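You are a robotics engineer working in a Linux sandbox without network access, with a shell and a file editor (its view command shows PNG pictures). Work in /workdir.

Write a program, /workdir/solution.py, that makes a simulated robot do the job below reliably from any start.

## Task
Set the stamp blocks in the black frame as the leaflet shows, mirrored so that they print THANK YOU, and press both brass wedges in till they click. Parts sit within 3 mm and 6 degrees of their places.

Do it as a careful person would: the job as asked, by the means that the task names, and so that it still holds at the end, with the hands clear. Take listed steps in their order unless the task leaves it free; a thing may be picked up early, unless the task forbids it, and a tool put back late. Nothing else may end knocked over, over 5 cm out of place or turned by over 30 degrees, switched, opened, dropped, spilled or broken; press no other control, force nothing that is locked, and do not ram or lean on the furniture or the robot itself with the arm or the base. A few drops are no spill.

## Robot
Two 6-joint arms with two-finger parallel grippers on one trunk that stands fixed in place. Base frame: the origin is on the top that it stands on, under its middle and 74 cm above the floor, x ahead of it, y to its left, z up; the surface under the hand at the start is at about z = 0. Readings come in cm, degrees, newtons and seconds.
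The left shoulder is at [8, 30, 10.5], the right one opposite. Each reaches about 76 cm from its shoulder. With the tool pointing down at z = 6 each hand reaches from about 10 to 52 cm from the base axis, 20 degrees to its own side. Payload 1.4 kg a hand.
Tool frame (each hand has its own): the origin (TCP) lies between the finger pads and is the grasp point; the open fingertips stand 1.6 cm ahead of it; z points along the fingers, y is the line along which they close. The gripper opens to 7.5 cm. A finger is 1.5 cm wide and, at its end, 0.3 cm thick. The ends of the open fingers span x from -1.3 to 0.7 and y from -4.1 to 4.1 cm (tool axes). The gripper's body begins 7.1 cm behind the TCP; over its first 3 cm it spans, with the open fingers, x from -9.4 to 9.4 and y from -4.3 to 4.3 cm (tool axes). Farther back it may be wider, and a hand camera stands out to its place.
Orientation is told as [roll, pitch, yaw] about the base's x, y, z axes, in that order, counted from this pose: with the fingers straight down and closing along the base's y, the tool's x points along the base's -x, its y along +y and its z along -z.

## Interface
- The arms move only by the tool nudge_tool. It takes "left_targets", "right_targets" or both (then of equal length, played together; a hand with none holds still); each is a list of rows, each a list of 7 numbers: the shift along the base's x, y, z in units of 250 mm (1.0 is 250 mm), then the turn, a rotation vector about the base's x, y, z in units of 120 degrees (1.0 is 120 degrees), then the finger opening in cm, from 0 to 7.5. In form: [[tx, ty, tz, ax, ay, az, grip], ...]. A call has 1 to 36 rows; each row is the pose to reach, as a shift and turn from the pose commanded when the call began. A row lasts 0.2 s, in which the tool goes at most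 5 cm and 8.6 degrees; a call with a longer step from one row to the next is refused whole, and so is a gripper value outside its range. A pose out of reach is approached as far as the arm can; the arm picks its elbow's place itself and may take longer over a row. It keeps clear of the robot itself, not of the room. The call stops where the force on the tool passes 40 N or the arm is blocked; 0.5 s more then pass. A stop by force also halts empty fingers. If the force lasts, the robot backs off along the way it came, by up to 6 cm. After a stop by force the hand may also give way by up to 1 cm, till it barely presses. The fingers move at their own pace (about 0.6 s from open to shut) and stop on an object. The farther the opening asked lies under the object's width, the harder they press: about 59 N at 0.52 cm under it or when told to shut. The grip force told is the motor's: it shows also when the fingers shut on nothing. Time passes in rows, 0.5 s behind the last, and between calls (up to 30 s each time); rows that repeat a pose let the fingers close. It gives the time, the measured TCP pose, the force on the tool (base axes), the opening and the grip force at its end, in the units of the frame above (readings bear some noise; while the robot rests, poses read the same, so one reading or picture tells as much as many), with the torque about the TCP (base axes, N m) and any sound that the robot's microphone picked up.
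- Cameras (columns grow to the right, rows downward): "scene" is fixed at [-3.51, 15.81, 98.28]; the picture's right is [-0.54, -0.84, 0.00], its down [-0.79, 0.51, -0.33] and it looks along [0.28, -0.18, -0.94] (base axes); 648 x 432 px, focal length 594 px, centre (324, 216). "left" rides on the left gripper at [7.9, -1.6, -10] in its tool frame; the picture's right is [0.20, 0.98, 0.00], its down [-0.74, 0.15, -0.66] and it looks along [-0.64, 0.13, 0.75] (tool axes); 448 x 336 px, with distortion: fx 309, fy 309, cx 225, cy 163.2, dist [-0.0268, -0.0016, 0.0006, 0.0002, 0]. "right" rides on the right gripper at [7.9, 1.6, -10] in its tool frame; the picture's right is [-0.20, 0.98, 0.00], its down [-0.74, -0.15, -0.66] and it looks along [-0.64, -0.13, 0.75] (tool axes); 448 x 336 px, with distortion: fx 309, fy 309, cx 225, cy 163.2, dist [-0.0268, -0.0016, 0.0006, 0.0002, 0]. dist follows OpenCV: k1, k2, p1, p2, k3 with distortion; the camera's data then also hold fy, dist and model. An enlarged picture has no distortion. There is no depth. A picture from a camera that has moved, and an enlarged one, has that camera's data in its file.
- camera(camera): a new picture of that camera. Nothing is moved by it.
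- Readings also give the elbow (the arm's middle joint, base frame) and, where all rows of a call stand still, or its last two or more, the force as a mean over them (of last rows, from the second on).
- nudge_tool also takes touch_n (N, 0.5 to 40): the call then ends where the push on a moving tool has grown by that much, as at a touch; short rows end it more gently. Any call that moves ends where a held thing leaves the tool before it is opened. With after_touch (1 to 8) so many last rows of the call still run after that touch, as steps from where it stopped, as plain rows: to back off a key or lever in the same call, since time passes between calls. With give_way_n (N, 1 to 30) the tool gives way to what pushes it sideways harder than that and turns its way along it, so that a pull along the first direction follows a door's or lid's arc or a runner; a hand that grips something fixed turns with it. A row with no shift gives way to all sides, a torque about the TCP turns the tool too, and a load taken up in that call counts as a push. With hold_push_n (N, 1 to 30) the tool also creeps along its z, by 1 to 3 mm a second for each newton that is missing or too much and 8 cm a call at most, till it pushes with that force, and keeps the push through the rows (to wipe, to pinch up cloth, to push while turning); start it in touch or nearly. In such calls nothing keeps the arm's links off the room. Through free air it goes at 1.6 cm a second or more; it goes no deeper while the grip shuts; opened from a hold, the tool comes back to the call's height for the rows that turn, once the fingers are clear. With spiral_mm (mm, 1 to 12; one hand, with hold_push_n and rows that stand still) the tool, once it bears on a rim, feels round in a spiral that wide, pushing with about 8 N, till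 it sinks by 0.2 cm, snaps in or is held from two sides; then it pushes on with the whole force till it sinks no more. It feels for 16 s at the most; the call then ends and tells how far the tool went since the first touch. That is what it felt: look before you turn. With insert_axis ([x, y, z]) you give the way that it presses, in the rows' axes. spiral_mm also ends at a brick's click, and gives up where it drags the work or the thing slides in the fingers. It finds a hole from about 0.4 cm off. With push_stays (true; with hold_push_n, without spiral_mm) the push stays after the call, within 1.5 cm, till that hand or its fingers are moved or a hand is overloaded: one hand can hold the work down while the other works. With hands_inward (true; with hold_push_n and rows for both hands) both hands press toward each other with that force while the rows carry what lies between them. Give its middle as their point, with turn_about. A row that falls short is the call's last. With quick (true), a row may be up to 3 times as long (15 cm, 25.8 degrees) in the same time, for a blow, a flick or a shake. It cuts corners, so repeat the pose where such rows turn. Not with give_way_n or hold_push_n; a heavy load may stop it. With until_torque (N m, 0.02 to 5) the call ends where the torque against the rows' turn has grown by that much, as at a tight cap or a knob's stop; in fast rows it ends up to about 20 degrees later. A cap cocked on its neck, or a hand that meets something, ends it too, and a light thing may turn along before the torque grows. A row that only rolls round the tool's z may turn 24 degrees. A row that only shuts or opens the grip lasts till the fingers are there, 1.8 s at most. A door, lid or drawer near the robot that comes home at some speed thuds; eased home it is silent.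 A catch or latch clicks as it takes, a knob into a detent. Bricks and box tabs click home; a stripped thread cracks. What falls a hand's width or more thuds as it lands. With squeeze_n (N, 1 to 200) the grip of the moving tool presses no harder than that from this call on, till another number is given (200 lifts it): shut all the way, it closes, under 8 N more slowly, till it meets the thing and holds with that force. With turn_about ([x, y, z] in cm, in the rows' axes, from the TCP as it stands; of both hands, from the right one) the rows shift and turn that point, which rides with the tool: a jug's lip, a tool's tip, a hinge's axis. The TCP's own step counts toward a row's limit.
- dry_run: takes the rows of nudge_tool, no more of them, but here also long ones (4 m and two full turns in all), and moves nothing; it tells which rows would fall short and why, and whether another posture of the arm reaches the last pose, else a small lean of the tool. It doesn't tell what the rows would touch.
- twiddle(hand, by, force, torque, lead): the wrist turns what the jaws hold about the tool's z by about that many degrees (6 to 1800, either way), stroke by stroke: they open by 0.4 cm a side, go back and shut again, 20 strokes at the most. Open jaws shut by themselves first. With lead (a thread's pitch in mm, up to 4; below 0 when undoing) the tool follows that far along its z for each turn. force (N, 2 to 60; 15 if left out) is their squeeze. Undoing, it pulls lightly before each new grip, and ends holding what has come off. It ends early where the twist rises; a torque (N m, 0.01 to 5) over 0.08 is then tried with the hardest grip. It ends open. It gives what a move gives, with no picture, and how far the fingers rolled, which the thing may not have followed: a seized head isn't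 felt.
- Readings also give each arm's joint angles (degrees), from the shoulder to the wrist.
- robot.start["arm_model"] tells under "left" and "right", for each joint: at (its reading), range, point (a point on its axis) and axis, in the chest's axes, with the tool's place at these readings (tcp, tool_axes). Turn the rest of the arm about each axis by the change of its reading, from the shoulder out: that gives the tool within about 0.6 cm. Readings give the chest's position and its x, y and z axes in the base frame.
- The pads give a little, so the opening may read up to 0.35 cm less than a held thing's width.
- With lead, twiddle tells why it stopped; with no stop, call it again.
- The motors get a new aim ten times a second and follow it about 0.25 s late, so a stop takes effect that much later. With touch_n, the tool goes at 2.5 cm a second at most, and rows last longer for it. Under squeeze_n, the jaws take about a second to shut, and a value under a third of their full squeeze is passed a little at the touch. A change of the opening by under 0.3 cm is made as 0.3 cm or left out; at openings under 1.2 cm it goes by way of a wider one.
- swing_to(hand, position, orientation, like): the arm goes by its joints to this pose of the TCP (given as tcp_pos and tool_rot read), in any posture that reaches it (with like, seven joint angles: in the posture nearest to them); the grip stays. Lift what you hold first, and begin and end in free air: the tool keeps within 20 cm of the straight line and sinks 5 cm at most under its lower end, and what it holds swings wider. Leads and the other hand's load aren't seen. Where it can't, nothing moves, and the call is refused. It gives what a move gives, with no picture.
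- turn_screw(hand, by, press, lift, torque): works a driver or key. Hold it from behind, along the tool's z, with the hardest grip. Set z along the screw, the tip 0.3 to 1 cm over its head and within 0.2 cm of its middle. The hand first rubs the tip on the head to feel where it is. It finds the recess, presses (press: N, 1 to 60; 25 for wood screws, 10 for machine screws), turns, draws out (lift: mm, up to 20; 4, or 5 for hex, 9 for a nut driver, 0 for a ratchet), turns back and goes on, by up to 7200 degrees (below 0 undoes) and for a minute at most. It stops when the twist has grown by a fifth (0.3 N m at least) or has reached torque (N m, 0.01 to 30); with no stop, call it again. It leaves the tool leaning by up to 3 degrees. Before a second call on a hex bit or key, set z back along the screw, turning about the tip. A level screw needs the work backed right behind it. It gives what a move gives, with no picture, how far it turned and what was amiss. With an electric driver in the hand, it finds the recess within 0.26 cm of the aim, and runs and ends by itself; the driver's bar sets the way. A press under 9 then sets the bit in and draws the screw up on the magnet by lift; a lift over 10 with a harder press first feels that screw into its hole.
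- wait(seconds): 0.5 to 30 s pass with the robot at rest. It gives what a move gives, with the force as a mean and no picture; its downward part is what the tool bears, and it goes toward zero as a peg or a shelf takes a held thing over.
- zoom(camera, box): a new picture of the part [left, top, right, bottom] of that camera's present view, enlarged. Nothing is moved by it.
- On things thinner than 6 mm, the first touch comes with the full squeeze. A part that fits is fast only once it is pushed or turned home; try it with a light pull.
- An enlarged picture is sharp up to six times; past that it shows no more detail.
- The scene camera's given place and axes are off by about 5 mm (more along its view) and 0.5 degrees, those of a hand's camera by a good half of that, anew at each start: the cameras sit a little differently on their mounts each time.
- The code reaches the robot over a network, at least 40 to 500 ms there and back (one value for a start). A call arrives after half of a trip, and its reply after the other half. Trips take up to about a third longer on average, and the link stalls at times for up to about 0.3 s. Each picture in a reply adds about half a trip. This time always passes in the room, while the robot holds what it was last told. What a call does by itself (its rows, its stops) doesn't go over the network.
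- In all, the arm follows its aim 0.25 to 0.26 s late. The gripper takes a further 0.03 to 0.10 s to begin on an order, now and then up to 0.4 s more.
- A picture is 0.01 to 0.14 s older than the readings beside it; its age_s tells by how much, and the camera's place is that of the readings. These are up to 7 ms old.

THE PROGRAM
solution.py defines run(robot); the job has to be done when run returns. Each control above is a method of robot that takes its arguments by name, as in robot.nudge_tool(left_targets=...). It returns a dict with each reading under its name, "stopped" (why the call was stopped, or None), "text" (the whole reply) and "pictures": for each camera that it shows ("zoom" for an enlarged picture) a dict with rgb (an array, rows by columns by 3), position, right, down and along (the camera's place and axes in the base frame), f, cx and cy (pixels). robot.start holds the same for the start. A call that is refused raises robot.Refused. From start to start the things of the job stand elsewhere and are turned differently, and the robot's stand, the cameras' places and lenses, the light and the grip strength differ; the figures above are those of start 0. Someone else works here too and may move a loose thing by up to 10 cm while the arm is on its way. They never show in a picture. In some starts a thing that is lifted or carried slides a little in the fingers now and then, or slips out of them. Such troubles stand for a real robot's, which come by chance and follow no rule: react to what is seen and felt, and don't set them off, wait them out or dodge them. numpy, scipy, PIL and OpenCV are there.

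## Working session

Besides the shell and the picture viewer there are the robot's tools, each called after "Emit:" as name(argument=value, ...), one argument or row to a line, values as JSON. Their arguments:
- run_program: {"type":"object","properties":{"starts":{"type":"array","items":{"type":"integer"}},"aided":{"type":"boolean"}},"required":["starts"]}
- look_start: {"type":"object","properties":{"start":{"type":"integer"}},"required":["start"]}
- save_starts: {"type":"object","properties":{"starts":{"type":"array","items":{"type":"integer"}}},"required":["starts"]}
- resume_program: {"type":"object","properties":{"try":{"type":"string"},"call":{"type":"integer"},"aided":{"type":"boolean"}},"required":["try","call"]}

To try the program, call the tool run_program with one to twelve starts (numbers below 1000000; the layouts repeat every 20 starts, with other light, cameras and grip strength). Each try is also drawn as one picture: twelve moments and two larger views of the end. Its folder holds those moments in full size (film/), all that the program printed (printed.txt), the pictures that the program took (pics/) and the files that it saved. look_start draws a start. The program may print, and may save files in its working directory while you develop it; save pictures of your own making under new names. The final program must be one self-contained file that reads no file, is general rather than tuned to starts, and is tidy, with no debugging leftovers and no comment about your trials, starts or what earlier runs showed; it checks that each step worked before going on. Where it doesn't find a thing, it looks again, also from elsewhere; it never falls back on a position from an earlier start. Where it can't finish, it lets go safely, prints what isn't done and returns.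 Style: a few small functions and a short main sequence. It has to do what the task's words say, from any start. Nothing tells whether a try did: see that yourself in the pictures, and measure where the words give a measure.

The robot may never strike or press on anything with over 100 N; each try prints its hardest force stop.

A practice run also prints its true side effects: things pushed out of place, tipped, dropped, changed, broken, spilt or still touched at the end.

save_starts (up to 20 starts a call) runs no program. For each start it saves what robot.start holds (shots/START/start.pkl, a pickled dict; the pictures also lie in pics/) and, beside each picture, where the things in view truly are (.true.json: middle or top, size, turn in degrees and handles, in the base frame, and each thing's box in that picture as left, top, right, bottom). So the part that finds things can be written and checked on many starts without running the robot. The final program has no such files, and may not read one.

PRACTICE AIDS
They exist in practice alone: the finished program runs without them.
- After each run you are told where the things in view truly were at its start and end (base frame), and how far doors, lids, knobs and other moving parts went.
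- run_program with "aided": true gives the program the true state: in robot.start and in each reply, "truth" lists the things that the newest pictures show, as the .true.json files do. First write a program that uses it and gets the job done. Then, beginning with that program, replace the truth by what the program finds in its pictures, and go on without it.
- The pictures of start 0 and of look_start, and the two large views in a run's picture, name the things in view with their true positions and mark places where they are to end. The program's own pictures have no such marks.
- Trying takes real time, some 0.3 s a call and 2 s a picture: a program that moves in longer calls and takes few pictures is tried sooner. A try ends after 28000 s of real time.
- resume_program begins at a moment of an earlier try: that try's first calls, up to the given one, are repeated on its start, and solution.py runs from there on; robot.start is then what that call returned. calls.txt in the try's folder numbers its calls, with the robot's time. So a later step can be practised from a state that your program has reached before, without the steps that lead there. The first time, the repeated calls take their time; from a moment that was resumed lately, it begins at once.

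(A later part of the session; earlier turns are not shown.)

```bash
cd /workdir; cat dev/src/d_parts.py dev/src/e_room.py
```

```text
# ---------------------------------------------------------------- shapes and their edges

class Shape:
    """Short pieces of a thing's rounded edges, from rows of (start, end, one face's normal, the other's)."""

    def __init__(self, half, radius, edges):
        self.half, self.radius = np.array(half), radius
        self.corners = lattice(*[(-1, 1)] * 3) * self.half
        pieces = []
        for start, end, first, second in edges:
            length = norm(end - start) - .3
            count = max(0, int(np.ceil(length / .55)))
            tangent, inward = unit(end - start), -(first + second) / (1 + first @ second)
            pieces += [(start + tangent * (.15 + length * (k + .5) / count) + radius * inward,
                        tangent * length / count / 2, first, second) for k in range(count)]
        self.middles, self.halves, self.first, self.second = np.swapaxes(pieces, 0, 1)

    def edges(self, frames, eye):
        """Middles, half lengths and weights of the pieces as this eye sees them; hidden ones weigh nothing."""
        toward = unit(carried(inv(frames), eye[None]) - self.middles)
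        facing = np.stack([(toward * self.first).sum(-1), (toward * self.second).sum(-1)])
        ridge, rim = unit(self.first + self.second), unit(np.cross(self.halves, toward))
        outward = np.where(facing.min(0)[..., None] > 0, ridge, rim * np.sign((rim * ridge).sum(-1, keepdims=True)))
        weights = np.where(facing.min(0) > 0, (facing.min(0) * 3).clip(0, .6), facing.max(0) > 0)
        return (carried(frames, self.middles + self.radius * outward), self.halves @ np.swapaxes(frames[..., :3, :3], -1, -2),
                weights * norm(np.cross(self.halves, toward), axis=-1))


def loop(points, normal):
    """The edges round a face whose corners are given counterclockwise."""
    return [(start, end, normal, unit(np.cross(end - start, normal))) for start, end in zip(points, np.roll(points, -1, 0))]


def rectangle(x, y, z, half_x, half_y):
    return np.array([(x + half_x * a, y + half_y * b, z) for a, b in ((1, 1), (-1, 1), (-1, -1), (1, -1))])


def prism(side, half_y):
    """The edges of a solid with this outline in x and z."""
    outline = np.array([(x, 0, z) for x, z in side])
    front, back = loop(outline - half_y * Y, -Y), loop(outline[::-1] + half_y * Y, Y)
    ribs = [(edge[0], edge[0] + 2 * half_y * Y, edge[3], before[3]) for edge, before in zip(front, front[-1:] + front)]
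    return front + back + ribs


CHANNEL, CHANNEL_Y = np.array([4.75, 1.065]), (2.15, -2.15)
BLOCK = Shape((.8, 1, 1.2), .09, prism([(.8, -1.2), (.8, 1.2), (-.8, 1.2), (-.8, -1.2)], 1))
WEDGE = Shape((.65, .99, 1.15), .05,
              prism([(.5, -1.15), (.65, -.99), (.65, 1.15), (-.65, 1.15), (-.65, -.48), (-.32, -1.15)], .99))
FRAME = Shape((6.27, 4.77, 1), .05, prism([(6.27, -1), (6.27, 1), (-6.27, 1), (-6.27, -1)], 4.77)
              + [edge for y in CHANNEL_Y for outline in (rectangle(0, y, 1, *CHANNEL)[::-1], rectangle(5.5, y, 1.13, .35, .7))
                 for edge in loop(outline, Z)])
FLIPS = np.array([turn(X, 0), turn(Z, 180), turn(X, 180), turn(Y, 180)])
RIM = 80
RESTS = np.array([turn(X, 0), turn(Y, 90), turn(X, 90)])


def edge_steps(view, points, halves, reach):
    """How sharply the picture changes across edge pieces, from 0 to 1, at offsets up to reach."""
    pixels = view.pixels(points)
    along = view.pixels(points + halves) - pixels
    normals = unit(along) @ [[0, 1], [-1, 0]]
    scale = view.focal / norm(points - view.eye, axis=1).mean()
    offsets = np.arange(-int(reach * scale + 10), int(reach * scale + 11))
    spots = pixels[:, None, None] + normals[:, None, None] * offsets[:, None, None] + along[:, None, None] * np.linspace(-1, 1, 13)[:, None]
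    slopes = ndimage.gaussian_filter1d(sample(view.tones, spots).mean(2), 1.3, axis=1, order=1)
    steps = norm(slopes - ndimage.median_filter(slopes, (1, 17, 1), mode='mirror'), axis=-1)
    steps *= (1 - sample(view.on_mat, spots[:, :, 6])) * sample(view.free, spots).min(2)
    return normals, offsets / scale, steps / (steps + 3 * np.median(steps) + .004)


def fit(view, shape, start, spread, reach=.25, hiders=()):
    """The pose near start, within its covariance, that lays the shape's edges on the picture's.

    Also gives how far the picture bears it out (above zero if at all), and its share that is in view.
    """
    found, firmness = start, inv(spread)
    for window in np.geomspace(reach, .035, 6):
        points, halves, weights = shape.edges(found, view.eye)
        shown = (weights > 0) & view.shows(points + halves) & view.shows(points - halves) & ~hidden(points, view.eye, hiders)
        share = weights[shown].sum() / weights.sum()
        if shown.sum() < 6:
            return start, -1, share
        points, halves, weights = points[shown], halves[shown], weights[shown]
        normals, offsets, steps = edge_steps(view, points, halves, 2 * window)
        peaks = (steps[:, 1:-1] >= steps[:, :-2]) & (steps[:, 1:-1] > steps[:, 2:])
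        merits = peaks * steps[:, 1:-1] * np.exp(-(offsets[1:-1] / (window + .02)) ** 2 / 2)
        rows, best = np.arange(len(points)), merits.argmax(1)
        before, peak, after = (steps[rows, best + k] for k in range(3))
        errors = offsets[best + 1] + (offsets[1] - offsets[0]) * (after - before) / 2 / np.maximum(2 * peak - before - after, 1e-6)
        pulls = unit(np.cross(halves, points - view.eye))
        pulls *= np.sign(((view.pixels(points + .01 * pulls) - view.pixels(points)) * normals).sum(1))[:, None]
        slopes = np.c_[pulls, np.radians(np.cross(points - found[:3, 3], pulls))]
        trust, step = weights * merits.max(1) ** 2 / .015 ** 2, np.zeros(6)
        for _ in range(3):
            robust = trust / (1 + ((errors - slopes @ step) / (window / 2)) ** 2)
            step = np.linalg.solve(slopes.T * robust @ slopes + firmness, slopes.T @ (robust * errors) - firmness @ between(start, found))
        found = stepped(found, step)
    return found, weights @ (merits.max(1) - .5), share


def hidden(points, eye, boxes):
    """Which points lie behind one of the boxes, or nearly so."""
    out = np.zeros(len(points), bool)
    for frame, half in boxes:
        start, ends = carried(inv(frame), eye[None]), carried(inv(frame), points)
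        cuts = (np.array([-1, 1])[:, None, None] * half - start) / (ends - start + 1e-9)
        out |= cuts.min(0).max(1) < cuts.max(0).min(1).clip(None, .995)
    return out


def edge_maps(view, scale):
    """For twelve directions, how well each pixel of the picture, shrunk by scale, fits an edge."""
    shrunk = [cv2.resize(image, None, fx=scale, fy=scale, interpolation=cv2.INTER_AREA)
              for image in (view.tones, view.on_mat, view.free * np.float32(1))]
    sharp = cv2.GaussianBlur(shrunk[0], (0, 0), .6) - .7 * cv2.GaussianBlur(shrunk[0], (0, 0), 3)
    gx, gy = (cv2.Sobel(sharp, cv2.CV_32F, *order) / 8 for order in ((1, 0), (0, 1)))
    xx, xy, yy = ((a * b).sum(-1) for a, b in ((gx, gx), (gx, gy), (gy, gy)))
    size, angle = np.sqrt(xx + yy), np.arctan2(2 * xy, xx - yy) / 2
    free = cv2.erode(shrunk[2], np.ones((3, 3))) > .9
    size = size / (size + 2 * np.median(size) + .006) * (1 - shrunk[1]) * free
    maps = np.array([(size * (np.cos(angle - way) ** 12 - .1) - .15) * free
                     for way in np.radians(np.arange(0, 180, 15, dtype=np.float32))])
    maps = ndimage.gaussian_filter(ndimage.maximum_filter(maps, (1, 2, 2)), (0, .6, .6))
    return np.pad(maps, ((0, 0), (RIM, RIM), (RIM, RIM)))


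def guesses(view, maps, scale, shape, turns, place, reach):
    """The three best poses, by the picture's edges, within reach of a place and turned as one of turns."""
    span = int(reach * scale * view.focal / norm(place - view.eye))
    frames = pose(place) @ turns
    points, halves, weights = shape.edges(frames, view.eye)
    pixels = view.pixels(points)
    along = view.pixels(points + halves) - pixels
    ways = np.round(np.degrees(np.arctan2(along[..., 0], -along[..., 1])) / 15).astype(int) % 12
    corners = np.clip(np.round(pixels * scale).astype(int) + RIM - span, 0, np.array(maps.shape[:0:-1]) - 2 * span - 1)
    windows = np.lib.stride_tricks.sliding_window_view(maps, (2 * span + 1,) * 2, (1, 2))
    scores = np.array([np.tensordot(w[w > 0], windows[way[w > 0], at[w > 0, 1], at[w > 0, 0]], 1)
                       for w, way, at in zip(weights, ways, corners)])
    merits, out = scores.max((1, 2)), []
    for _ in range(3):
        best = merits.argmax()
        shift = (np.unravel_index(scores[best].argmax(), scores.shape[1:])[::-1] - np.array(span)) / scale
        out.append((merits[best], pose(view.ground(view.pixels(place) + shift, place[2]), turns[best, :3, :3])))
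        merits[np.abs(np.einsum('ij,nik->njk', turns[best, :3, :3], turns[:, :3, :3])).diagonal(0, 1, 2).min(1) > .95] = -99
    return out


# ---------------------------------------------------------------- the parts

ROWS = (('K', 'N', 'A', 'H', 'T', 'wedge'), ('flower', 'U', 'O', 'Y', 'heart', 'wedge'))
STROKES = {  # as they print, in tenths of a millimetre
    'K': [(-52, 77, -52, -77), (45, 77, -40, -10), (48, -77, -12, 5)],
    'N': [(-52, -77, -52, 77, -46, 77, 46, -77, 52, -77, 52, 77)],
    'A': [(-53, -77, 0, 77, 53, -77), (-30, -25, 30, -25)],
    'H': [(-50, 77, -50, -77), (50, 77, 50, -77), (-50, 3, 50, 3)],
    'T': [(-66, 66, 66, 66), (0, 66, 0, -77)],
    'U': [(-50, 77, -50, -25, -35, -55, 0, -65, 35, -55, 50, -25, 50, 77)],
    'O': [(0, 65, 30, 56, 49, 28, 53, 0, 49, -28, 30, -56, 0, -65, -30, -56, -49, -28, -53, 0, -49, 28, -30, 56, 0, 65)],
    'Y': [(-52, 77, 0, -8, 52, 77), (0, -8, 0, -77)],
    'flower': [(50, 0, 22, 13, 25, 46, 0, 26, -25, 46, -22, 13, -50, 0, -22, -13, -25, -46, 0, -26, 25, -46, 22, -13, 50, 0)],
    'heart': [(0, -42, -50, 25, -32, 47, 0, 25, 32, 47, 50, 25, 0, -42), (-28, 28, 0, -8, 28, 28)]}
NAMES = list(STROKES)
LABELLED = np.array([len(name) == 1 for name in NAMES])


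def draw_signs():
    sheets = np.zeros((len(NAMES), 201, 201), np.float32)
    for sheet, strokes in zip(sheets, STROKES.values()):
        cv2.polylines(sheet, [np.int32(stroke).reshape(-1, 2) + 100 for stroke in strokes], False, 1, 28)
    sheets[:, np.abs(np.arange(201) - 100) > 77] = sheets[:, :, np.abs(np.arange(201) - 100) > 66] = 0
    return ndimage.gaussian_filter(sheets, (0, 4, 4))


SIGNS = draw_signs()


def sign_match(view, face, raised, hiders):
    """How much better each sign explains a face (x and y as the sign prints) than bare wood does.

    It is either the raised sign on a block's top or the small flat one on its side.
    """
    scale, relief, contrast, play = (1, .2, .85, .05) if raised else (.4, 0, .6, .3)
    spots = lattice(np.linspace(-.7, .7, 29), np.linspace(-.9, .9, 37)) * (1 if raised else 1.2)
    points = carried(face, np.c_[spots * scale, 0 * spots[:, 0]])
    toward = unit(carried(inv(face), view.eye[None])[0])
    shown = view.shows(points) & ~hidden(points + .1 * face[:3, 2], view.eye, hiders)
    if toward[2] < .18 or shown.mean() < .4:
        return np.zeros(len(NAMES))
    shifts = lattice((-.06, 0, .06), np.arange(-play, .13, .06), [0]) @ face[:3, :3].T
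    grey = sample(view.grey, view.pixels(points[shown] + shifts[:, None]))
    dark = ((np.percentile(grey, 80, axis=1, keepdims=True) - grey) / contrast).clip(0, 1.1)
    pixels = ((spots[shown] + np.linspace(0, relief, 5)[:, None, None] * toward[:2] / toward[2]) * 100 + 100).clip(0, 200).astype(int)
    expected = SIGNS[:, pixels[..., 1], pixels[..., 0]].max(1)
    expected -= expected.mean(1, keepdims=True)
    gains = (2 * dark @ expected.T / shown.sum() - expected.var(1)).max(0)
    return gains * 10 * shown.mean() * min(1, 3 * (toward[2] - .15))


class Part:
    """A block or a wedge, with the evidence for each way of flipping it (rows) and for each name."""

    def __init__(self, shape, frame):
        self.shape, self.pose, self.seated = shape, frame, False
        self.evidence = np.zeros((4, len(NAMES) if shape is BLOCK else 1))
        self.seen_from = np.zeros((0, 3))

    @property
    def place(self):
        return self.pose[:3, 3]

    @property
    def name(self):
        """Its name, or None while that is in doubt."""
        if self.shape is WEDGE:
            return 'wedge'
        names = self.evidence.max(0)
        return NAMES[names.argmax()] if np.diff(np.sort(names)[-2:])[0] > .35 else None

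    @property
    def twins(self):
        """The flips that make no difference."""
        return FLIPS[:2 if self.name == 'flower' else 1]

    @property
    def sure(self):
        """Whether its name and the way it faces are beyond doubt."""
        ways = self.evidence.max(1)
        return self.name is not None and ways[0] - ways[len(self.twins):].max() > (.3 if self.shape is BLOCK else .5)

    def novelty(self, eyes):
        """How much a look from each of these points might add, from 0 to 1."""
        toward = unit(carried(inv(self.pose), eyes))
        telling = np.abs(toward[:, 1]).clip(0, .5) + np.abs(toward[:, 2]).clip(0, .5)
        return telling * norm(toward[:, None] - self.seen_from, axis=2).min(1, initial=1)

    def seen_at(self, view, found, hiders):
        """Takes a new pose, which may be flipped, and adds what the picture tells of signs or bevels."""
        turns = norm(between(self.pose, found @ FLIPS)[:, 3:], axis=1)
        found = found @ FLIPS[turns.argmin()]
        self.evidence *= .9 if turns.min() < 35 else 0
        self.evidence += [self.match(view, frame, hiders) for frame in found @ FLIPS]
        best = self.evidence.max(1).argmax()
        self.pose, self.evidence = found @ FLIPS[best], self.evidence[np.arange(4) ^ best]
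        self.seen_from = np.r_[self.seen_from, unit(carried(inv(found), view.eye[None]))] @ FLIPS[best, :3, :3]

    def match(self, view, frame, hiders):
        if self.shape is WEDGE:
            return [fit(view, WEDGE, frame, np.diag([.1, .1, .1, 1, 1, 1]) ** 2, .1, hiders)[1]]
        return (sign_match(view, frame @ pose(1.2 * Z, np.diag([-1, 1, 1])), True, hiders)
                + sign_match(view, frame @ pose([0, -1, .585]) @ turn(X, 90), False, hiders) * LABELLED)


def resting_turns(room, place):
    """The ways a part may rest there: on each face, and near the mat's rim also leaning on that."""
    level = (turn(Z, np.arange(0, 180, 10))[:, None] @ RESTS).reshape(-1, 4, 4)
    local, leans = carried(inv(room.mat), place[None])[0, :2], [pose()]
    for axis in np.flatnonzero((np.abs(np.abs(local) - MAT[:2] - .6) < 2) & (np.abs(local) < MAT[:2] + 2.6).all()):
        leans += list(turn(np.cross(Z, room.mat[:3, axis]) * np.sign(local[axis]), [13, 26]))
    return (np.array(leans)[:, None] @ level).reshape(-1, 4, 4)


def unrest(room, shape, frame):
    """How far a part at this pose would be sunk into what is under it, or be off its support."""
    points = carried(frame, lattice(*[(-1, -.5, 0, .5, 1)] * 3) * (shape.half - .15))
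    sunk = (room.height(points) - points[:, 2]).max()
    corners = carried(frame, shape.corners)
    feet = corners[corners[:, 2] < corners[:, 2].min() + .15]
    afloat = feet[:, 2].min() - room.height(feet.mean(0) + lattice(*[(-.15, .15)] * 2, [0])).max()
    return max(0, sunk, afloat - .15)


def settled(view, room, shape, found, hiders):
    """Fits a part again, now resting on what lies under it."""
    axes = found[:3, :3]
    up = axes[:, np.abs(axes[2]).argmax()] * np.sign(axes[2, np.abs(axes[2]).argmax()])
    level = up[2] > np.cos(np.radians(6))
    if level:
        found = stepped(found, np.r_[0, 0, 0, np.degrees(np.cross(up, Z))])
    rests = [pose(view.ground(view.pixels(found[:3, 3]), floor + np.abs(found[2, :3]) @ shape.half), found[:3, :3])
             for floor in MAT[2] * np.array([0, 1, 1, 1]) + FRAME.half[2] * np.array([0, 0, 1, 2])]
    found = min(rests, key=lambda rest: apart(found, rest) + 4 * unrest(room, shape, rest))
    return fit(view, shape, found, np.diag([1, 1, .03] + [.3 if level else 4] * 2 + [10]) ** 2, .12, hiders)


def materials(view, frame, shape):
    """The shares of brass, of glare and of anything warm inside a shape's outline."""
    points = carried(frame, lattice(*[np.linspace(-.75, .75, 5)] * 3) * shape.half)
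    red, green, blue = sample(view.shade, view.pixels(points[view.shows(points)])).T
    glare = (green > 5.25) & (red - green < .1)
    return np.sum([2 * green - red - blue > .3, glare, (red - blue > .29) | glare], 1) / max(len(red), 1)


def merit(view, shape, found, support, hiders):
    """How likely a fitted part is, by its edges, its colour, its sign and its leaning."""
    brass, glare, warm = materials(view, found, shape)
    signs = [Part(BLOCK, found).match(view, frame, hiders).max() for frame in found @ FLIPS] if shape is BLOCK else []
    leaning = np.abs(found[2, :3]).max() < np.cos(np.radians(6))
    colour = 1.2 * min(1, brass + .8 * glare) - .25 if shape is WEDGE else -brass
    return support + .45 * max(signs + [0]) + colour - .4 * leaning - 4 * max(0, .4 - warm)


def find_part(view, room, place, hiders, known=None):
    """The likeliest part near a place, as (merit, share in view, shape, pose); a known one's pose is favoured."""
    scale = min(1, 18 * norm(place - view.eye) / view.focal)
    maps, turns, results = edge_maps(view, scale), resting_turns(room, place), []
    starts = [] if known is None else [(known.shape, known.pose)]
    for shape in (BLOCK, WEDGE):
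        for _, guess in guesses(view, maps, scale, shape, turns, place, 1.3):
            brass, glare, _ = materials(view, guess, shape)
            if brass < .6 if shape is BLOCK else brass + glare > .1:
                starts += [(shape, start) for start in guess @ FLIPS[:4 if shape is WEDGE else 1]]
    for shape, start in starts:
        found = fit(view, shape, start, np.diag([1, 1, 1, 8, 8, 8]) ** 2, .25, hiders)[0]
        found, support, share = settled(view, room, shape, found, hiders)
        favour = 0 if known is None else .4 * (shape is known.shape) + .3 * (start is known.pose and apart(start, found) < .6)
        results.append((merit(view, shape, found, support, hiders) - unrest(room, shape, found) + favour, share, shape, found))
    return max(results, key=lambda result: result[0], default=(0, 0, BLOCK, pose(place)))


def spots(view, room):
    """Places in a wide picture where a part seems to lie that isn't known yet."""
    maps, (_, warm, plain) = edge_maps(view, 1), view.colours()
    near_warm = cv2.dilate(warm.astype(np.uint8), np.ones((5, 5)))
    lines = ndimage.gaussian_filter((maps[:, RIM:-RIM, RIM:-RIM] - .1).clip(0) * near_warm, (0, 10, 10), truncate=2.5)
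    corners = lines.sum(0) - np.abs(np.tensordot(np.exp(2j * np.pi * np.arange(12) / 12), lines, 1))
    peaks = np.argwhere((corners == ndimage.maximum_filter(corners, 21)) & (corners > .2))[:, ::-1]
    for place in view.ground(peaks, 1.4):
        around = view.pixels(carried(pose(place) @ turn(Z, np.arange(0, 360, 15)), 2.8 * X[None]))
        if (norm(place - view.eye) > 40 or not room.on_table(place) or sample(np.float32(plain), around).sum() > .65 * sample(view.free, around).sum()
                or hidden(place[None], view.eye, [(part.pose, part.shape.half + .5) for part in room.parts])):
            continue
        turns = resting_turns(room, place)
        score, guess = max((guesses(view, maps, 1, shape, turns, place, 1.3)[0] for shape in (BLOCK, WEDGE)), key=lambda entry: entry[0])
        if score > 1.2 and materials(view, guess, BLOCK)[2] > .3:
            yield guess[:3, 3]


# ---------------------------------------------------------------- what is in the way

LEAFLET_LEAN = 34
TIP = 1.6


def finger_balls():
    balls = [(-9.2, 1.8, -5.4, .3)]
    for z in (1.42, .95, .4, -.3, -1.2, -2.4, -4.2):
        radius = np.interp(z, (-5.5, -1, 0, TIP), (1.5, .55, .37, .16))
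        back = np.interp(z, (-5.2, TIP), (-9.4, -.55)) + 1.6 * radius
        balls += [(x, radius + .04 * (TIP - z), z, radius) for x in np.linspace(back, .7 - radius, 3)]
    return np.array(balls)


FINGER = finger_balls()
PALM = np.array([(x, y, -7.7, 1.9) for x in (-8.2, -4.4, -.7) for y in (-3.2, 0, 3.2)]
                + [(-4.4, 0, -11.5, 3.7), (-4.4, 0, -17, 4.4), (4, -.8, -11.7, 2), (8.6, -1.5, -11.5, 2)])
FOREARM_BALLS = np.array([(0, 0, 0, 4.5), (0, 0, -7, 4), (0, 0, -14, 4)])
UPPER_ARM_BOX, FOOT_BOX = (pose([0, 0, 13]), (0, 0, 13)), (pose([0, 0, 4]), (2.5, 9.3, .3))


def box_gap(points, frame, half):
    beyond = np.abs((points - frame[:3, 3]) @ frame[:3, :3]) - half
    return norm(beyond.clip(0), axis=-1) + beyond.max(-1).clip(None, 0)


def clearance(tools, balls, boxes, most):
    """The least gap between the balls at each tool pose and any box, up to most."""
    centres, radii = carried(tools, balls[:, :3]), balls[:, 3]
    gaps = np.full(tools.shape[:-2], float(most))
    middles, reach = centres.mean(-2), (norm(balls[:, :3] - balls[:, :3].mean(0), axis=1) + radii).max()
    for frame, half in boxes:
        near = box_gap(middles, frame, half) < reach + gaps
        gaps[near] = np.minimum(gaps[near], (box_gap(centres[near], frame, half) - radii).min(-1))
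    return gaps


def hand_gaps(tools, side, opening, boxes, most):
    """The same for both fingers and the rest of the left (1) or right (-1) hand."""
    fingers = [clearance(tools @ pose(np.multiply.outer(opening / 2 * way, Y)), FINGER * [1, way, 1, 1], boxes, most) for way in (1, -1)]
    return np.min(fingers + [clearance(tools, PALM * [1, side, 1, 1], boxes, most)], 0)


class Room:
    """What is known of the table: the mat, the frame, the leaflet and the parts."""

    def __init__(self, mat):
        self.mat, self.frame, self.leaflet = mat, None, None
        self.parts, self.views = [], []
        self.busy, self.lost_at, self.clicks = None, None, 0

    def boxes(self, arm, but=None):
        """Everything that this arm has to keep off, as poses and half sizes."""
        table = [(pose(-9 * Z), (99, 99, 9)), (self.mat @ pose(-MAT[2] * Z), MAT), (pose([30, 60 * arm.side, 0]), (60, 5, 90))]
        trunk = [(pose(), (3.8, 5, 90)), (pose(), (6, 6, 3))]
        other_arm = [(pose([18, -36 * arm.side, 0]), (20, 11, 50)), (pose([6, -30 * arm.side, 0]), (6, 8.5, 20))]
        foot, width = (self.mat @ pose([0, MAT[1], -MAT[2]]), 60) if self.leaflet is None else (self.leaflet, 23)
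        leaflet = [(foot @ turn(X, -LEAFLET_LEAN) @ pose([0, 5, 14]), (width, 5, 19))]
        return table + trunk + other_arm + leaflet + self.solids(but)

    def solids(self, but=None):
        """The parts and the frame as boxes."""
        frame = [] if self.frame is None or but is FRAME else [(self.frame, FRAME.half)]
        return frame + [(part.pose, part.shape.half) for part in self.parts if part is not but]

    def forget(self, part):
        self.parts, self.lost_at = [other for other in self.parts if other is not part], part.place

    def colours(self, points):
        """How blue, how warm and how colourless the pictures so far show these points."""
        total = sum(sample(np.dstack(view.colours()).astype(np.float32), view.pixels(points)) for view in self.views)
        return total / (total.sum(-1, keepdims=True) + .1)

    def find_frame(self):
        """The frame's middle, with x along the rows toward the brass marks."""
        top = MAT[2] + 2 * FRAME.half[2]
        pattern = [(0, 0, *FRAME.half[:2], 2), (0, 0, *FRAME.half[:2] + 2, -1)]
        found = self.mat @ pose((top - MAT[2]) * Z)
        for reach, turns in (((22, 22), np.arange(-90, 90, 6)), ((10, 9), np.arange(-4, 4.1))):
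            found = find_pattern(lambda points: self.colours(points) @ [-1, -1, 1], pattern, found, reach, turns)
        marks = self.colours(carried(found @ FLIPS[:2], lattice((5.2, 5.5, 5.8), CHANNEL_Y, [0])))[..., 1].sum(1)
        self.move_frame(found @ FLIPS[marks.argmax()] @ pose(-FRAME.half[2] * Z))

    def move_frame(self, frame):
        for part in self.parts:
            part.pose = frame @ inv(self.frame) @ part.pose if part.seated else part.pose
        self.frame = frame

    def find_leaflet(self):
        """The middle of the leaflet's foot, with x along it."""
        pattern = [(0, 3, 21, 3, 1), (0, -2, 21, 2, -1), (24, 1, 3, 2, -1), (-24, 1, 3, 2, -1)]
        self.leaflet = find_pattern(lambda points: self.colours(points) @ [-1, -1, 1], pattern,
                                    self.mat @ pose([0, MAT[1] + 7, -MAT[2]]), (50, 20), np.arange(-30, 31, 2))

    def on_table(self, place):
        """Whether a part may lie there, rather than be one of those drawn on the leaflet."""
        along, behind, _ = (99, 0, 0) if self.leaflet is None else carried(inv(self.leaflet), place[None])[0]
        return place[0] < 56 and (abs(along) > 24 or behind < -.5)

    def height(self, points):
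        """Of the table, the mat, the frame or a channel's floor under these points."""
        def over(frame, half):
            return (np.abs(carried(inv(frame), points)[..., :2]) < half[:2]).all(-1)

        if self.frame is None:
            return MAT[2] * over(self.mat, MAT)
        channels = sum(over(self.frame @ pose(y * Y), CHANNEL) for y in CHANNEL_Y)
        return MAT[2] * over(self.mat, MAT) + FRAME.half[2] * (2 * over(self.frame, FRAME.half) - channels)
```

```bash
cd /workdir; cat dev/src/f_arm.py dev/src/g_scan.py
```

```text
# ---------------------------------------------------------------- moving and looking

OPEN = 7.5
INWARD_SWING = 81
FRICTION = np.array([.18, .28, .26, .35, .35, .26])
STIFFNESS = np.array([140, 140, 140, 17.5, 17.5, 17.5])  # N cm a degree
CHANCE = np.random.default_rng(0)


class Arm:
    """One arm. Tool poses given to it and told by it are true ones; joint angles are as its motors read them."""

    def __init__(self, robot, name, room):
        self.robot, self.name, self.room = robot, name, room
        self.side = 1 if name == 'left' else -1
        self.foot = pose([*robot.start['arm_model'][name]['point'][0][:2], 0])
        self.command, self.lens = self.reading(robot.start), View(robot.start['pictures'][name])
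        self.mount = inv(self.command) @ self.lens.pose
        self.calibration, self.doubts = Calibration(self.foot, self.mount), 0
        self.grip, self.opening, self.load, self.hold = OPEN, OPEN, None, None
        self.goal, self.retreat, self.failures, self.push = None, None, [], 0 * Z
        self.note(self.command)

    def reading(self, reply):
        axes = Rotation.from_euler('xyz', reply[self.name + '_tool_rot'], degrees=True).as_matrix()
        return pose(reply[self.name + '_tcp_pos'], axes) @ DOWN

    def note(self, reading):
        self.joints = backward(inv(self.foot) @ reading)
        self.calibration.moved(self.joints)
        if self.load:
            self.load.pose = self.tool @ self.hold

    @property
    def tool(self):
        return self.calibration.tool(self.joints)

    def nudge(self, commands):
        """Runs through these commanded poses."""
        steps = between(self.command, np.array(commands)) / np.repeat([25, 120], 3)
        try:
            reply = self.robot.nudge_tool(**{self.name + '_targets': np.c_[steps, [self.grip] * len(steps)].tolist()})
        except self.robot.Refused:
            raise Trouble('a move was refused') from None
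        halted = reply['stopped'] or 'out of reach' in reply['text']
        self.command, self.push = (self.reading(reply), 0 * Z) if halted else (commands[-1], self.push)
        self.room.clicks += reply['text'].count('snap') - reply['text'].count('pop')
        self.opening = reply[self.name + '_opening']
        self.note(self.reading(reply))
        if self.load and self.opening < .7:
            self.room.forget(self.load)
            self.load = None
            raise Trouble('the part has slipped out of the fingers')
        if halted:
            raise Trouble('the hand was stopped')

        self.grip = opening
        self.nudge([self.command])

    def led(self, rows):
        """The commands for these joint angles: each joint is led by as much as friction holds it back."""
        lead = backward(inv(self.foot) @ self.command) - self.joints
        heading, aims = np.clip(np.nan_to_num(lead) / FRICTION, -1, 1), []
        extra = np.clip(np.nan_to_num(lead) - heading * FRICTION, -FRICTION, FRICTION)
        for before, joints in zip([self.joints, *rows], rows):
            heading = np.clip(heading + (joints - before) / .08, -1, 1)
            aims.append(joints + heading * FRICTION + extra * (extra * heading > 0) * np.exp(-np.abs(joints - self.joints)))
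        return self.foot @ forward(np.array(aims))[0]

    def follow(self, paths, pace):
        """Runs along paths of closely spaced joint angles, easing in and out; pace is the share of the top speed."""
        rows = []
        for path in paths:
            tools = forward(path)[0]
            steps = between(tools[:-1], tools[1:])
            way = np.r_[0, np.maximum(norm(steps[:, :3], axis=1) / 4, norm(steps[:, 3:], axis=1) / 6.5).cumsum()] / pace
            marks = way[-1] * np.sin(np.linspace(0, np.pi / 2, int(way[-1] * np.pi / 2) + 2)[1:-1]) ** 2
            rows += list(path[np.r_[np.searchsorted(way, marks), -1, -1]])
        commands = self.led(rows)
        for piece in np.array_split(commands, len(commands) // 36 + 1):
            self.nudge(piece)

    def joints_for(self, tools):
        joints = self.calibration.joints_for(tools)
        if joint_room(joints).min() < -1:
            raise Trouble('a pose is out of reach')
        return joints

    def glide(self, tools, pushes, pace=.3):
        """Goes in straight lines through these poses, pushing at each with a force in newtons."""
        shares, point, paths = np.linspace(0, 1, 60)[:, None], self.hold[:3, 3] if self.load else TIP * Z, []
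        for start, end, before, push in zip([self.tool, *tools], tools, [self.push, *pushes], pushes):
            joints = self.joints_for(stepped(start, shares * between(start, end)))
            paths.append(joints + torques(joints, point, before + shares * (push - before)) / STIFFNESS)
        self.push = pushes[-1]
        self.follow(paths, pace)

    def let_up(self):
        """Ends a push without leaving the spot."""
        if self.push.any():
            self.glide([self.tool], [0 * Z], .5)

    def reach(self, tool, within):
        """Goes straight to a pose close by and corrects till it is within so many centimetres."""
        for _ in range(4):
            if apart(self.tool, tool) > within:
                self.glide([tool], [0 * Z])
        if apart(self.tool, tool) > within + .35:
            raise Trouble('something holds the hand up')

    def gaps(self, joints, opening, boxes, most):
        """How far hand and forearm keep off the boxes at these joint angles, and the hand off its own arm."""
        tools, links = forward(joints + self.calibration.state[2])
        foot = stepped(self.foot, self.calibration.state[0])
        wrists = links[..., 3, :, :] @ turn(Y, 180 - FOREARM_BEND - joints[..., 3])
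        own = [hand_gaps(inv(links[..., 1, :, :]) @ tools, opening, [UPPER_ARM_BOX], 3),
               hand_gaps(tools, opening, [FOOT_LINE], 9) - 6, (INWARD_SWING + self.side * joints[..., 0]) / 3]
        return np.minimum(hand_gaps(foot @ tools, opening, boxes, most), clearance(foot @ wrists, FOREARM_BALLS, boxes, most)), np.min(own, 0)

    def free_air(self, joints):
        """How far the arm and its load keep off everything, and above low things, at these joint angles."""
        boxes = self.room.boxes(self, self.load) + [(pose(), (99, 99, 2))]
        gaps, own = self.gaps(joints, self.opening if self.load else OPEN, boxes, 3)
        if self.load:
            gaps = np.minimum(gaps, clearance(self.calibration.tool(joints) @ self.hold, np.array([[0, 0, 0, 1.7]]), boxes, 3))
        return np.minimum(gaps, own + 1)

    def find_way(self, joints):
        """An arc through free air to these joint angles."""
        def paths(bends, count):
            shares = np.linspace(0, 1, count)[:, None, None]
            return self.joints + shares * (joints - self.joints) + np.sin(np.pi * shares) ** .6 * bends

        span = min(1, np.abs(joints - self.joints).max() / 25)
        need = self.free_air(np.array([self.joints, joints])) - .3
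        need = np.minimum(need + span * np.c_[0:8:25j, 8:0:25j], 2.2).min(1)[:, None]
        bends = np.outer([0, 4, 8, 13], [0, -span, 0, 0, 0, 0])
        for spread in (3, 6, 12, 24, 0):
            tried = paths(bends, 25)
            spare = np.minimum(self.free_air(tried) - need, joint_room(tried) + 1).min(0).clip(None, 0)
            best = bends[spare.argmax()]
            if spare.max() == 0:
                break
            bends = best + spread * CHANCE.normal(size=(100, 6)) * np.linspace(0, 1, 100)[:, None]
        if spare.max() < -1.2:
            raise Trouble('there is no free way')
        return paths(best, 1000)[:, 0]

    def withdraw(self):
        """Comes back up from where the hand went down."""
        retreat, self.retreat = self.retreat, None
        self.let_up()
        if retreat is not None:
            self.reach(retreat, 1)

    def travel(self, joints):
        """Goes to these joint angles once the other arm is parked, with open fingers unless they hold something."""
        if self.room.busy not in (None, self):
            self.room.busy.park()
        self.room.busy = self
        self.withdraw()
        self.grip = 0 if self.load else OPEN
        self.follow([self.find_way(joints)], 1)
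        miss = between(*self.foot @ forward(np.array([joints, self.joints]))[0])
        self.command = stepped(self.command, miss * np.clip(norm(miss[:3]) / .6, .2, 1))

    def hover(self, goal, over):
        """Goes to a pose over a goal; the goal is remembered in case it fails."""
        self.goal = goal
        self.travel(self.joints_for(over))

    def park(self):
        self.travel(self.joints_for(pose([25, 39 * self.side, 10.5]) @ DOWN))
        self.room.busy = None

    def masked(self, view):
        """Marks the fingers in a picture from this hand."""
        finger = np.r_[FINGER, [(-.6, 2.2, -5.6, 1.4)]] + [0, self.opening / 2, 0, 0]
        for balls in (finger, finger * [1, -1, 1, 1], np.array([(-.8, y, z, 1.5) for y in (-6, 6) for z in (-7.5, -9)])):
            rims = (balls[:, None, :3] + (balls[:, None, 3:] + .06) * unit(lattice(*[(-1, 0, 1)] * 3))).reshape(-1, 3)
            corners = view.pixels(carried(self.tool, rims)).clip(-9999, 9999).astype(np.int32)
            cv2.fillConvexPoly(view.free, cv2.convexHull(corners), 0)
        return view

    def picture(self, points=None):
        """A picture without distortion: of the whole view, or enlarged round these points."""
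        size = self.lens.size
        box = np.r_[0, 0, size]
        if points is not None:
            self.lens.pose = self.calibration.camera(self.joints)
            pixels = self.lens.pixels(points)
            extent = size * np.clip((np.ptp(pixels, axis=0) / size).max(), 1 / 6, 1)
            corner = np.clip((pixels.min(0) + pixels.max(0) - extent) / 2, 0, size - extent)
            box = np.r_[corner, corner + extent]
        view = View(self.robot.zoom(camera=self.name, box=[int(side) for side in box])['pictures']['zoom'])
        self.note(view.pose @ inv(self.mount))
        view.pose = self.calibration.camera(self.joints)
        return self.masked(view)

    def close_up(self, place):
        across = self.calibration.camera(self.joints)[:3, :2].T
        return self.picture(place + 2.6 * np.r_[across, -across])

    def look(self):
        """A picture of the whole view, which also corrects the calibration."""
        view = self.picture()
        seen = locate_camera(view, self.room.mat, self.calibration.doubt())
        if seen is not None:
            self.doubts = 0 if self.calibration.learn(*seen) else self.doubts + 1
            if self.doubts > 1:
                self.calibration = Calibration(self.foot, self.mount)
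                self.calibration.moved(self.joints)
                self.calibration.learn(*seen)
        view.pose = self.calibration.camera(self.joints)
        return view

    def viewpoints(self):
        """Some joint readings at which the camera looks down from free air, and its poses there."""
        joints = CHANCE.uniform([-105, -25, 45, 145, -40, -112], [35, 65, 160, 215, 40, 112], (16000, 6))
        joints[:, 0] *= self.side
        joints[:, 3] -= joints[:, 1] + joints[:, 2]
        joints = joints[joint_room(joints) > 4]
        cameras = self.calibration.camera(joints)
        tips = carried(cameras @ inv(self.mount), TIP * Z[None])[:, 0]
        good = (cameras[:, 2, 2] < -.6) & (cameras[:, 2, 3] < 29) & (tips[:, 2] > 7)
        good[good] = self.free_air(joints[good]) >= 2.2
        return joints[good], cameras[good]

    def sights(self, cameras, points):
        """How well cameras at these poses would show each point, from 0 to 1."""
        self.lens.pose, self.lens.free[:] = self.calibration.camera(self.joints), 0
        self.lens.free[25:-25, 25:-25] = 1
        local = carried(inv(cameras), points)
        distance = norm(local, axis=-1)
        steep = (cameras[:, None, 2, 3] - points[:, 2]) / distance
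        return self.masked(self.lens).shows(carried(self.lens.pose, local)) * (distance < 36) * ((steep - .4) * 5).clip(0, 1)


# ---------------------------------------------------------------- finding the parts

CELLS = lattice(np.arange(4, 54, 2.), np.arange(-40, 41, 2.), [.5])


def measure(arm, place, known=None):
    """Looks closely at a place and gives the part there, brought up to date, or None."""
    room, view = arm.room, arm.close_up(place)
    hiders = room.solids(but=known)
    merit, share, shape, found = find_part(view, room, place, hiders, known)
    there = [part for part in room.parts if norm(part.place - found[:3, 3]) < 1.2 or part is known]
    least = 1.2 if not known and room.height(found[None, :3, 3])[0] > MAT[2] else .55
    if merit < least or share < (.3 if known else .65) or any(part.seated for part in there) or not room.on_table(found[:3, 3]):
        return None
    part = next((part for part in there if part.shape is shape), None) or Part(shape, found)
    part.seen_at(view, found, hiders)
    stale = there + [other for other in room.parts if shape is BLOCK and part.name and other.name == part.name and not other.seated]
    room.parts = [other for other in room.parts if other not in stale] + [part]
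    return part


def scan(arm):
    """Looks round from where the hand is, notes new parts and looks again at doubtful ones.

    Gives the picture, or None if the camera's pose is too unsure for that.
    """
    view = arm.look()
    if np.trace(arm.calibration.doubt()[:3, :3]) > .5 ** 2:
        return None
    for part in [part for part in arm.room.parts if not (part.sure or part.seated or part is arm.load)]:
        if part in arm.room.parts and arm.sights(view.pose[None], part.place[None]) * part.novelty(view.eye[None]) > .25:
            measure(arm, part.place, part)
    for place in spots(view, arm.room):
        measure(arm, place)
    return view


def survey(arms, done, near=None):
    """Looks over the table with both hands, first near a place if one is given, until done() or all is seen."""
    room = arms[0].room
    wanted = np.ones(len(CELLS)) if near is None else .3 + 4 * (norm(CELLS - near, axis=1) < 13)
    on_mat = room.height(CELLS) > 0
    for arm in sorted(arms, key=lambda arm: arm is not room.busy):
        own = (CELLS[:, 1] * arm.side > -1) | (arm is not room.busy)
        for _ in range(11):
            joints, cameras = arm.viewpoints()
            sights = arm.sights(cameras, CELLS)
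            gains, grid = sights @ (wanted * own), sights @ on_mat
            settled_in = np.trace(arm.calibration.covariance[12:18, 12:18]) < 1.5
            best = (gains * (np.clip(grid / 20, .6, 1) if settled_in else np.clip(grid / 60, .1, 1))
                    / (1 + np.abs(joints - arm.joints).max(1) / 200)).argmax()
            if done() or gains[best] < 8:
                break
            arm.travel(joints[best])
            view = scan(arm)
            if view is not None:
                room.views.append(view)
                bare = sample(np.float32(~view.colours()[2]), view.pixels(CELLS))
                wanted *= 1 - arm.sights(view.pose[None], CELLS)[0] * (.6 + .4 * bare)


def look_at(arms, place, worth):
    """Brings a hand's camera to where it shows a place well; worth rates the camera's places."""
    options = []
    for arm in arms:
        joints, cameras = arm.viewpoints()
        eyes = cameras[:, :3, 3]
        merits = (arm.sights(cameras, place + lattice(*[(-1.5, 1.5)] * 2, [0])).min(1) * worth(eyes) / (15 + norm(eyes - place, axis=1))
                  / (1 + np.abs(joints - arm.joints).max(1) / 300) * (1 if arm is arm.room.busy else .7))
        options.append((merits.max(), arm, joints[merits.argmax()]))
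    _, arm, joints = max(options, key=lambda option: option[0])
    arm.travel(joints)
    return arm


def examine(arms, part):
    """Looks at a doubtful part from up to three new sides; forgets it if it isn't there."""
    room, misses = arms[0].room, 0
    for _ in range(3):
        if part.sure or part not in room.parts:
            return
        arm = look_at(arms, part.place, part.novelty)
        arm.look()
        if measure(arm, part.place, part) is None:
            misses += 1
            part.seen_from = np.r_[part.seen_from, unit(carried(inv(part.pose), arm.calibration.camera(arm.joints)[None, :3, 3]))]
            if misses > 1:
                room.forget(part)


def measure_frame(arms, arm):
    """Corrects the frame's pose by a picture from this hand; seeks it anew if it isn't there."""
    room, view = arm.room, arm.look()
    found, support, share = fit(view, FRAME, room.frame, np.diag([.5, .5, .02, .1, .1, 3]) ** 2, .4, room.solids(but=FRAME))
    if share < .2:
        raise Trouble('the frame cannot be seen from here')
    if support < -5 * share:
        room.views = []
        survey(arms, lambda: False, room.frame[:3, 3])
        room.find_frame()
        raise Trouble('the frame is not where it was')
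    room.move_frame(stepped(room.frame, between(room.frame, found) * [1, 1, 0, 0, 0, 1]))
```

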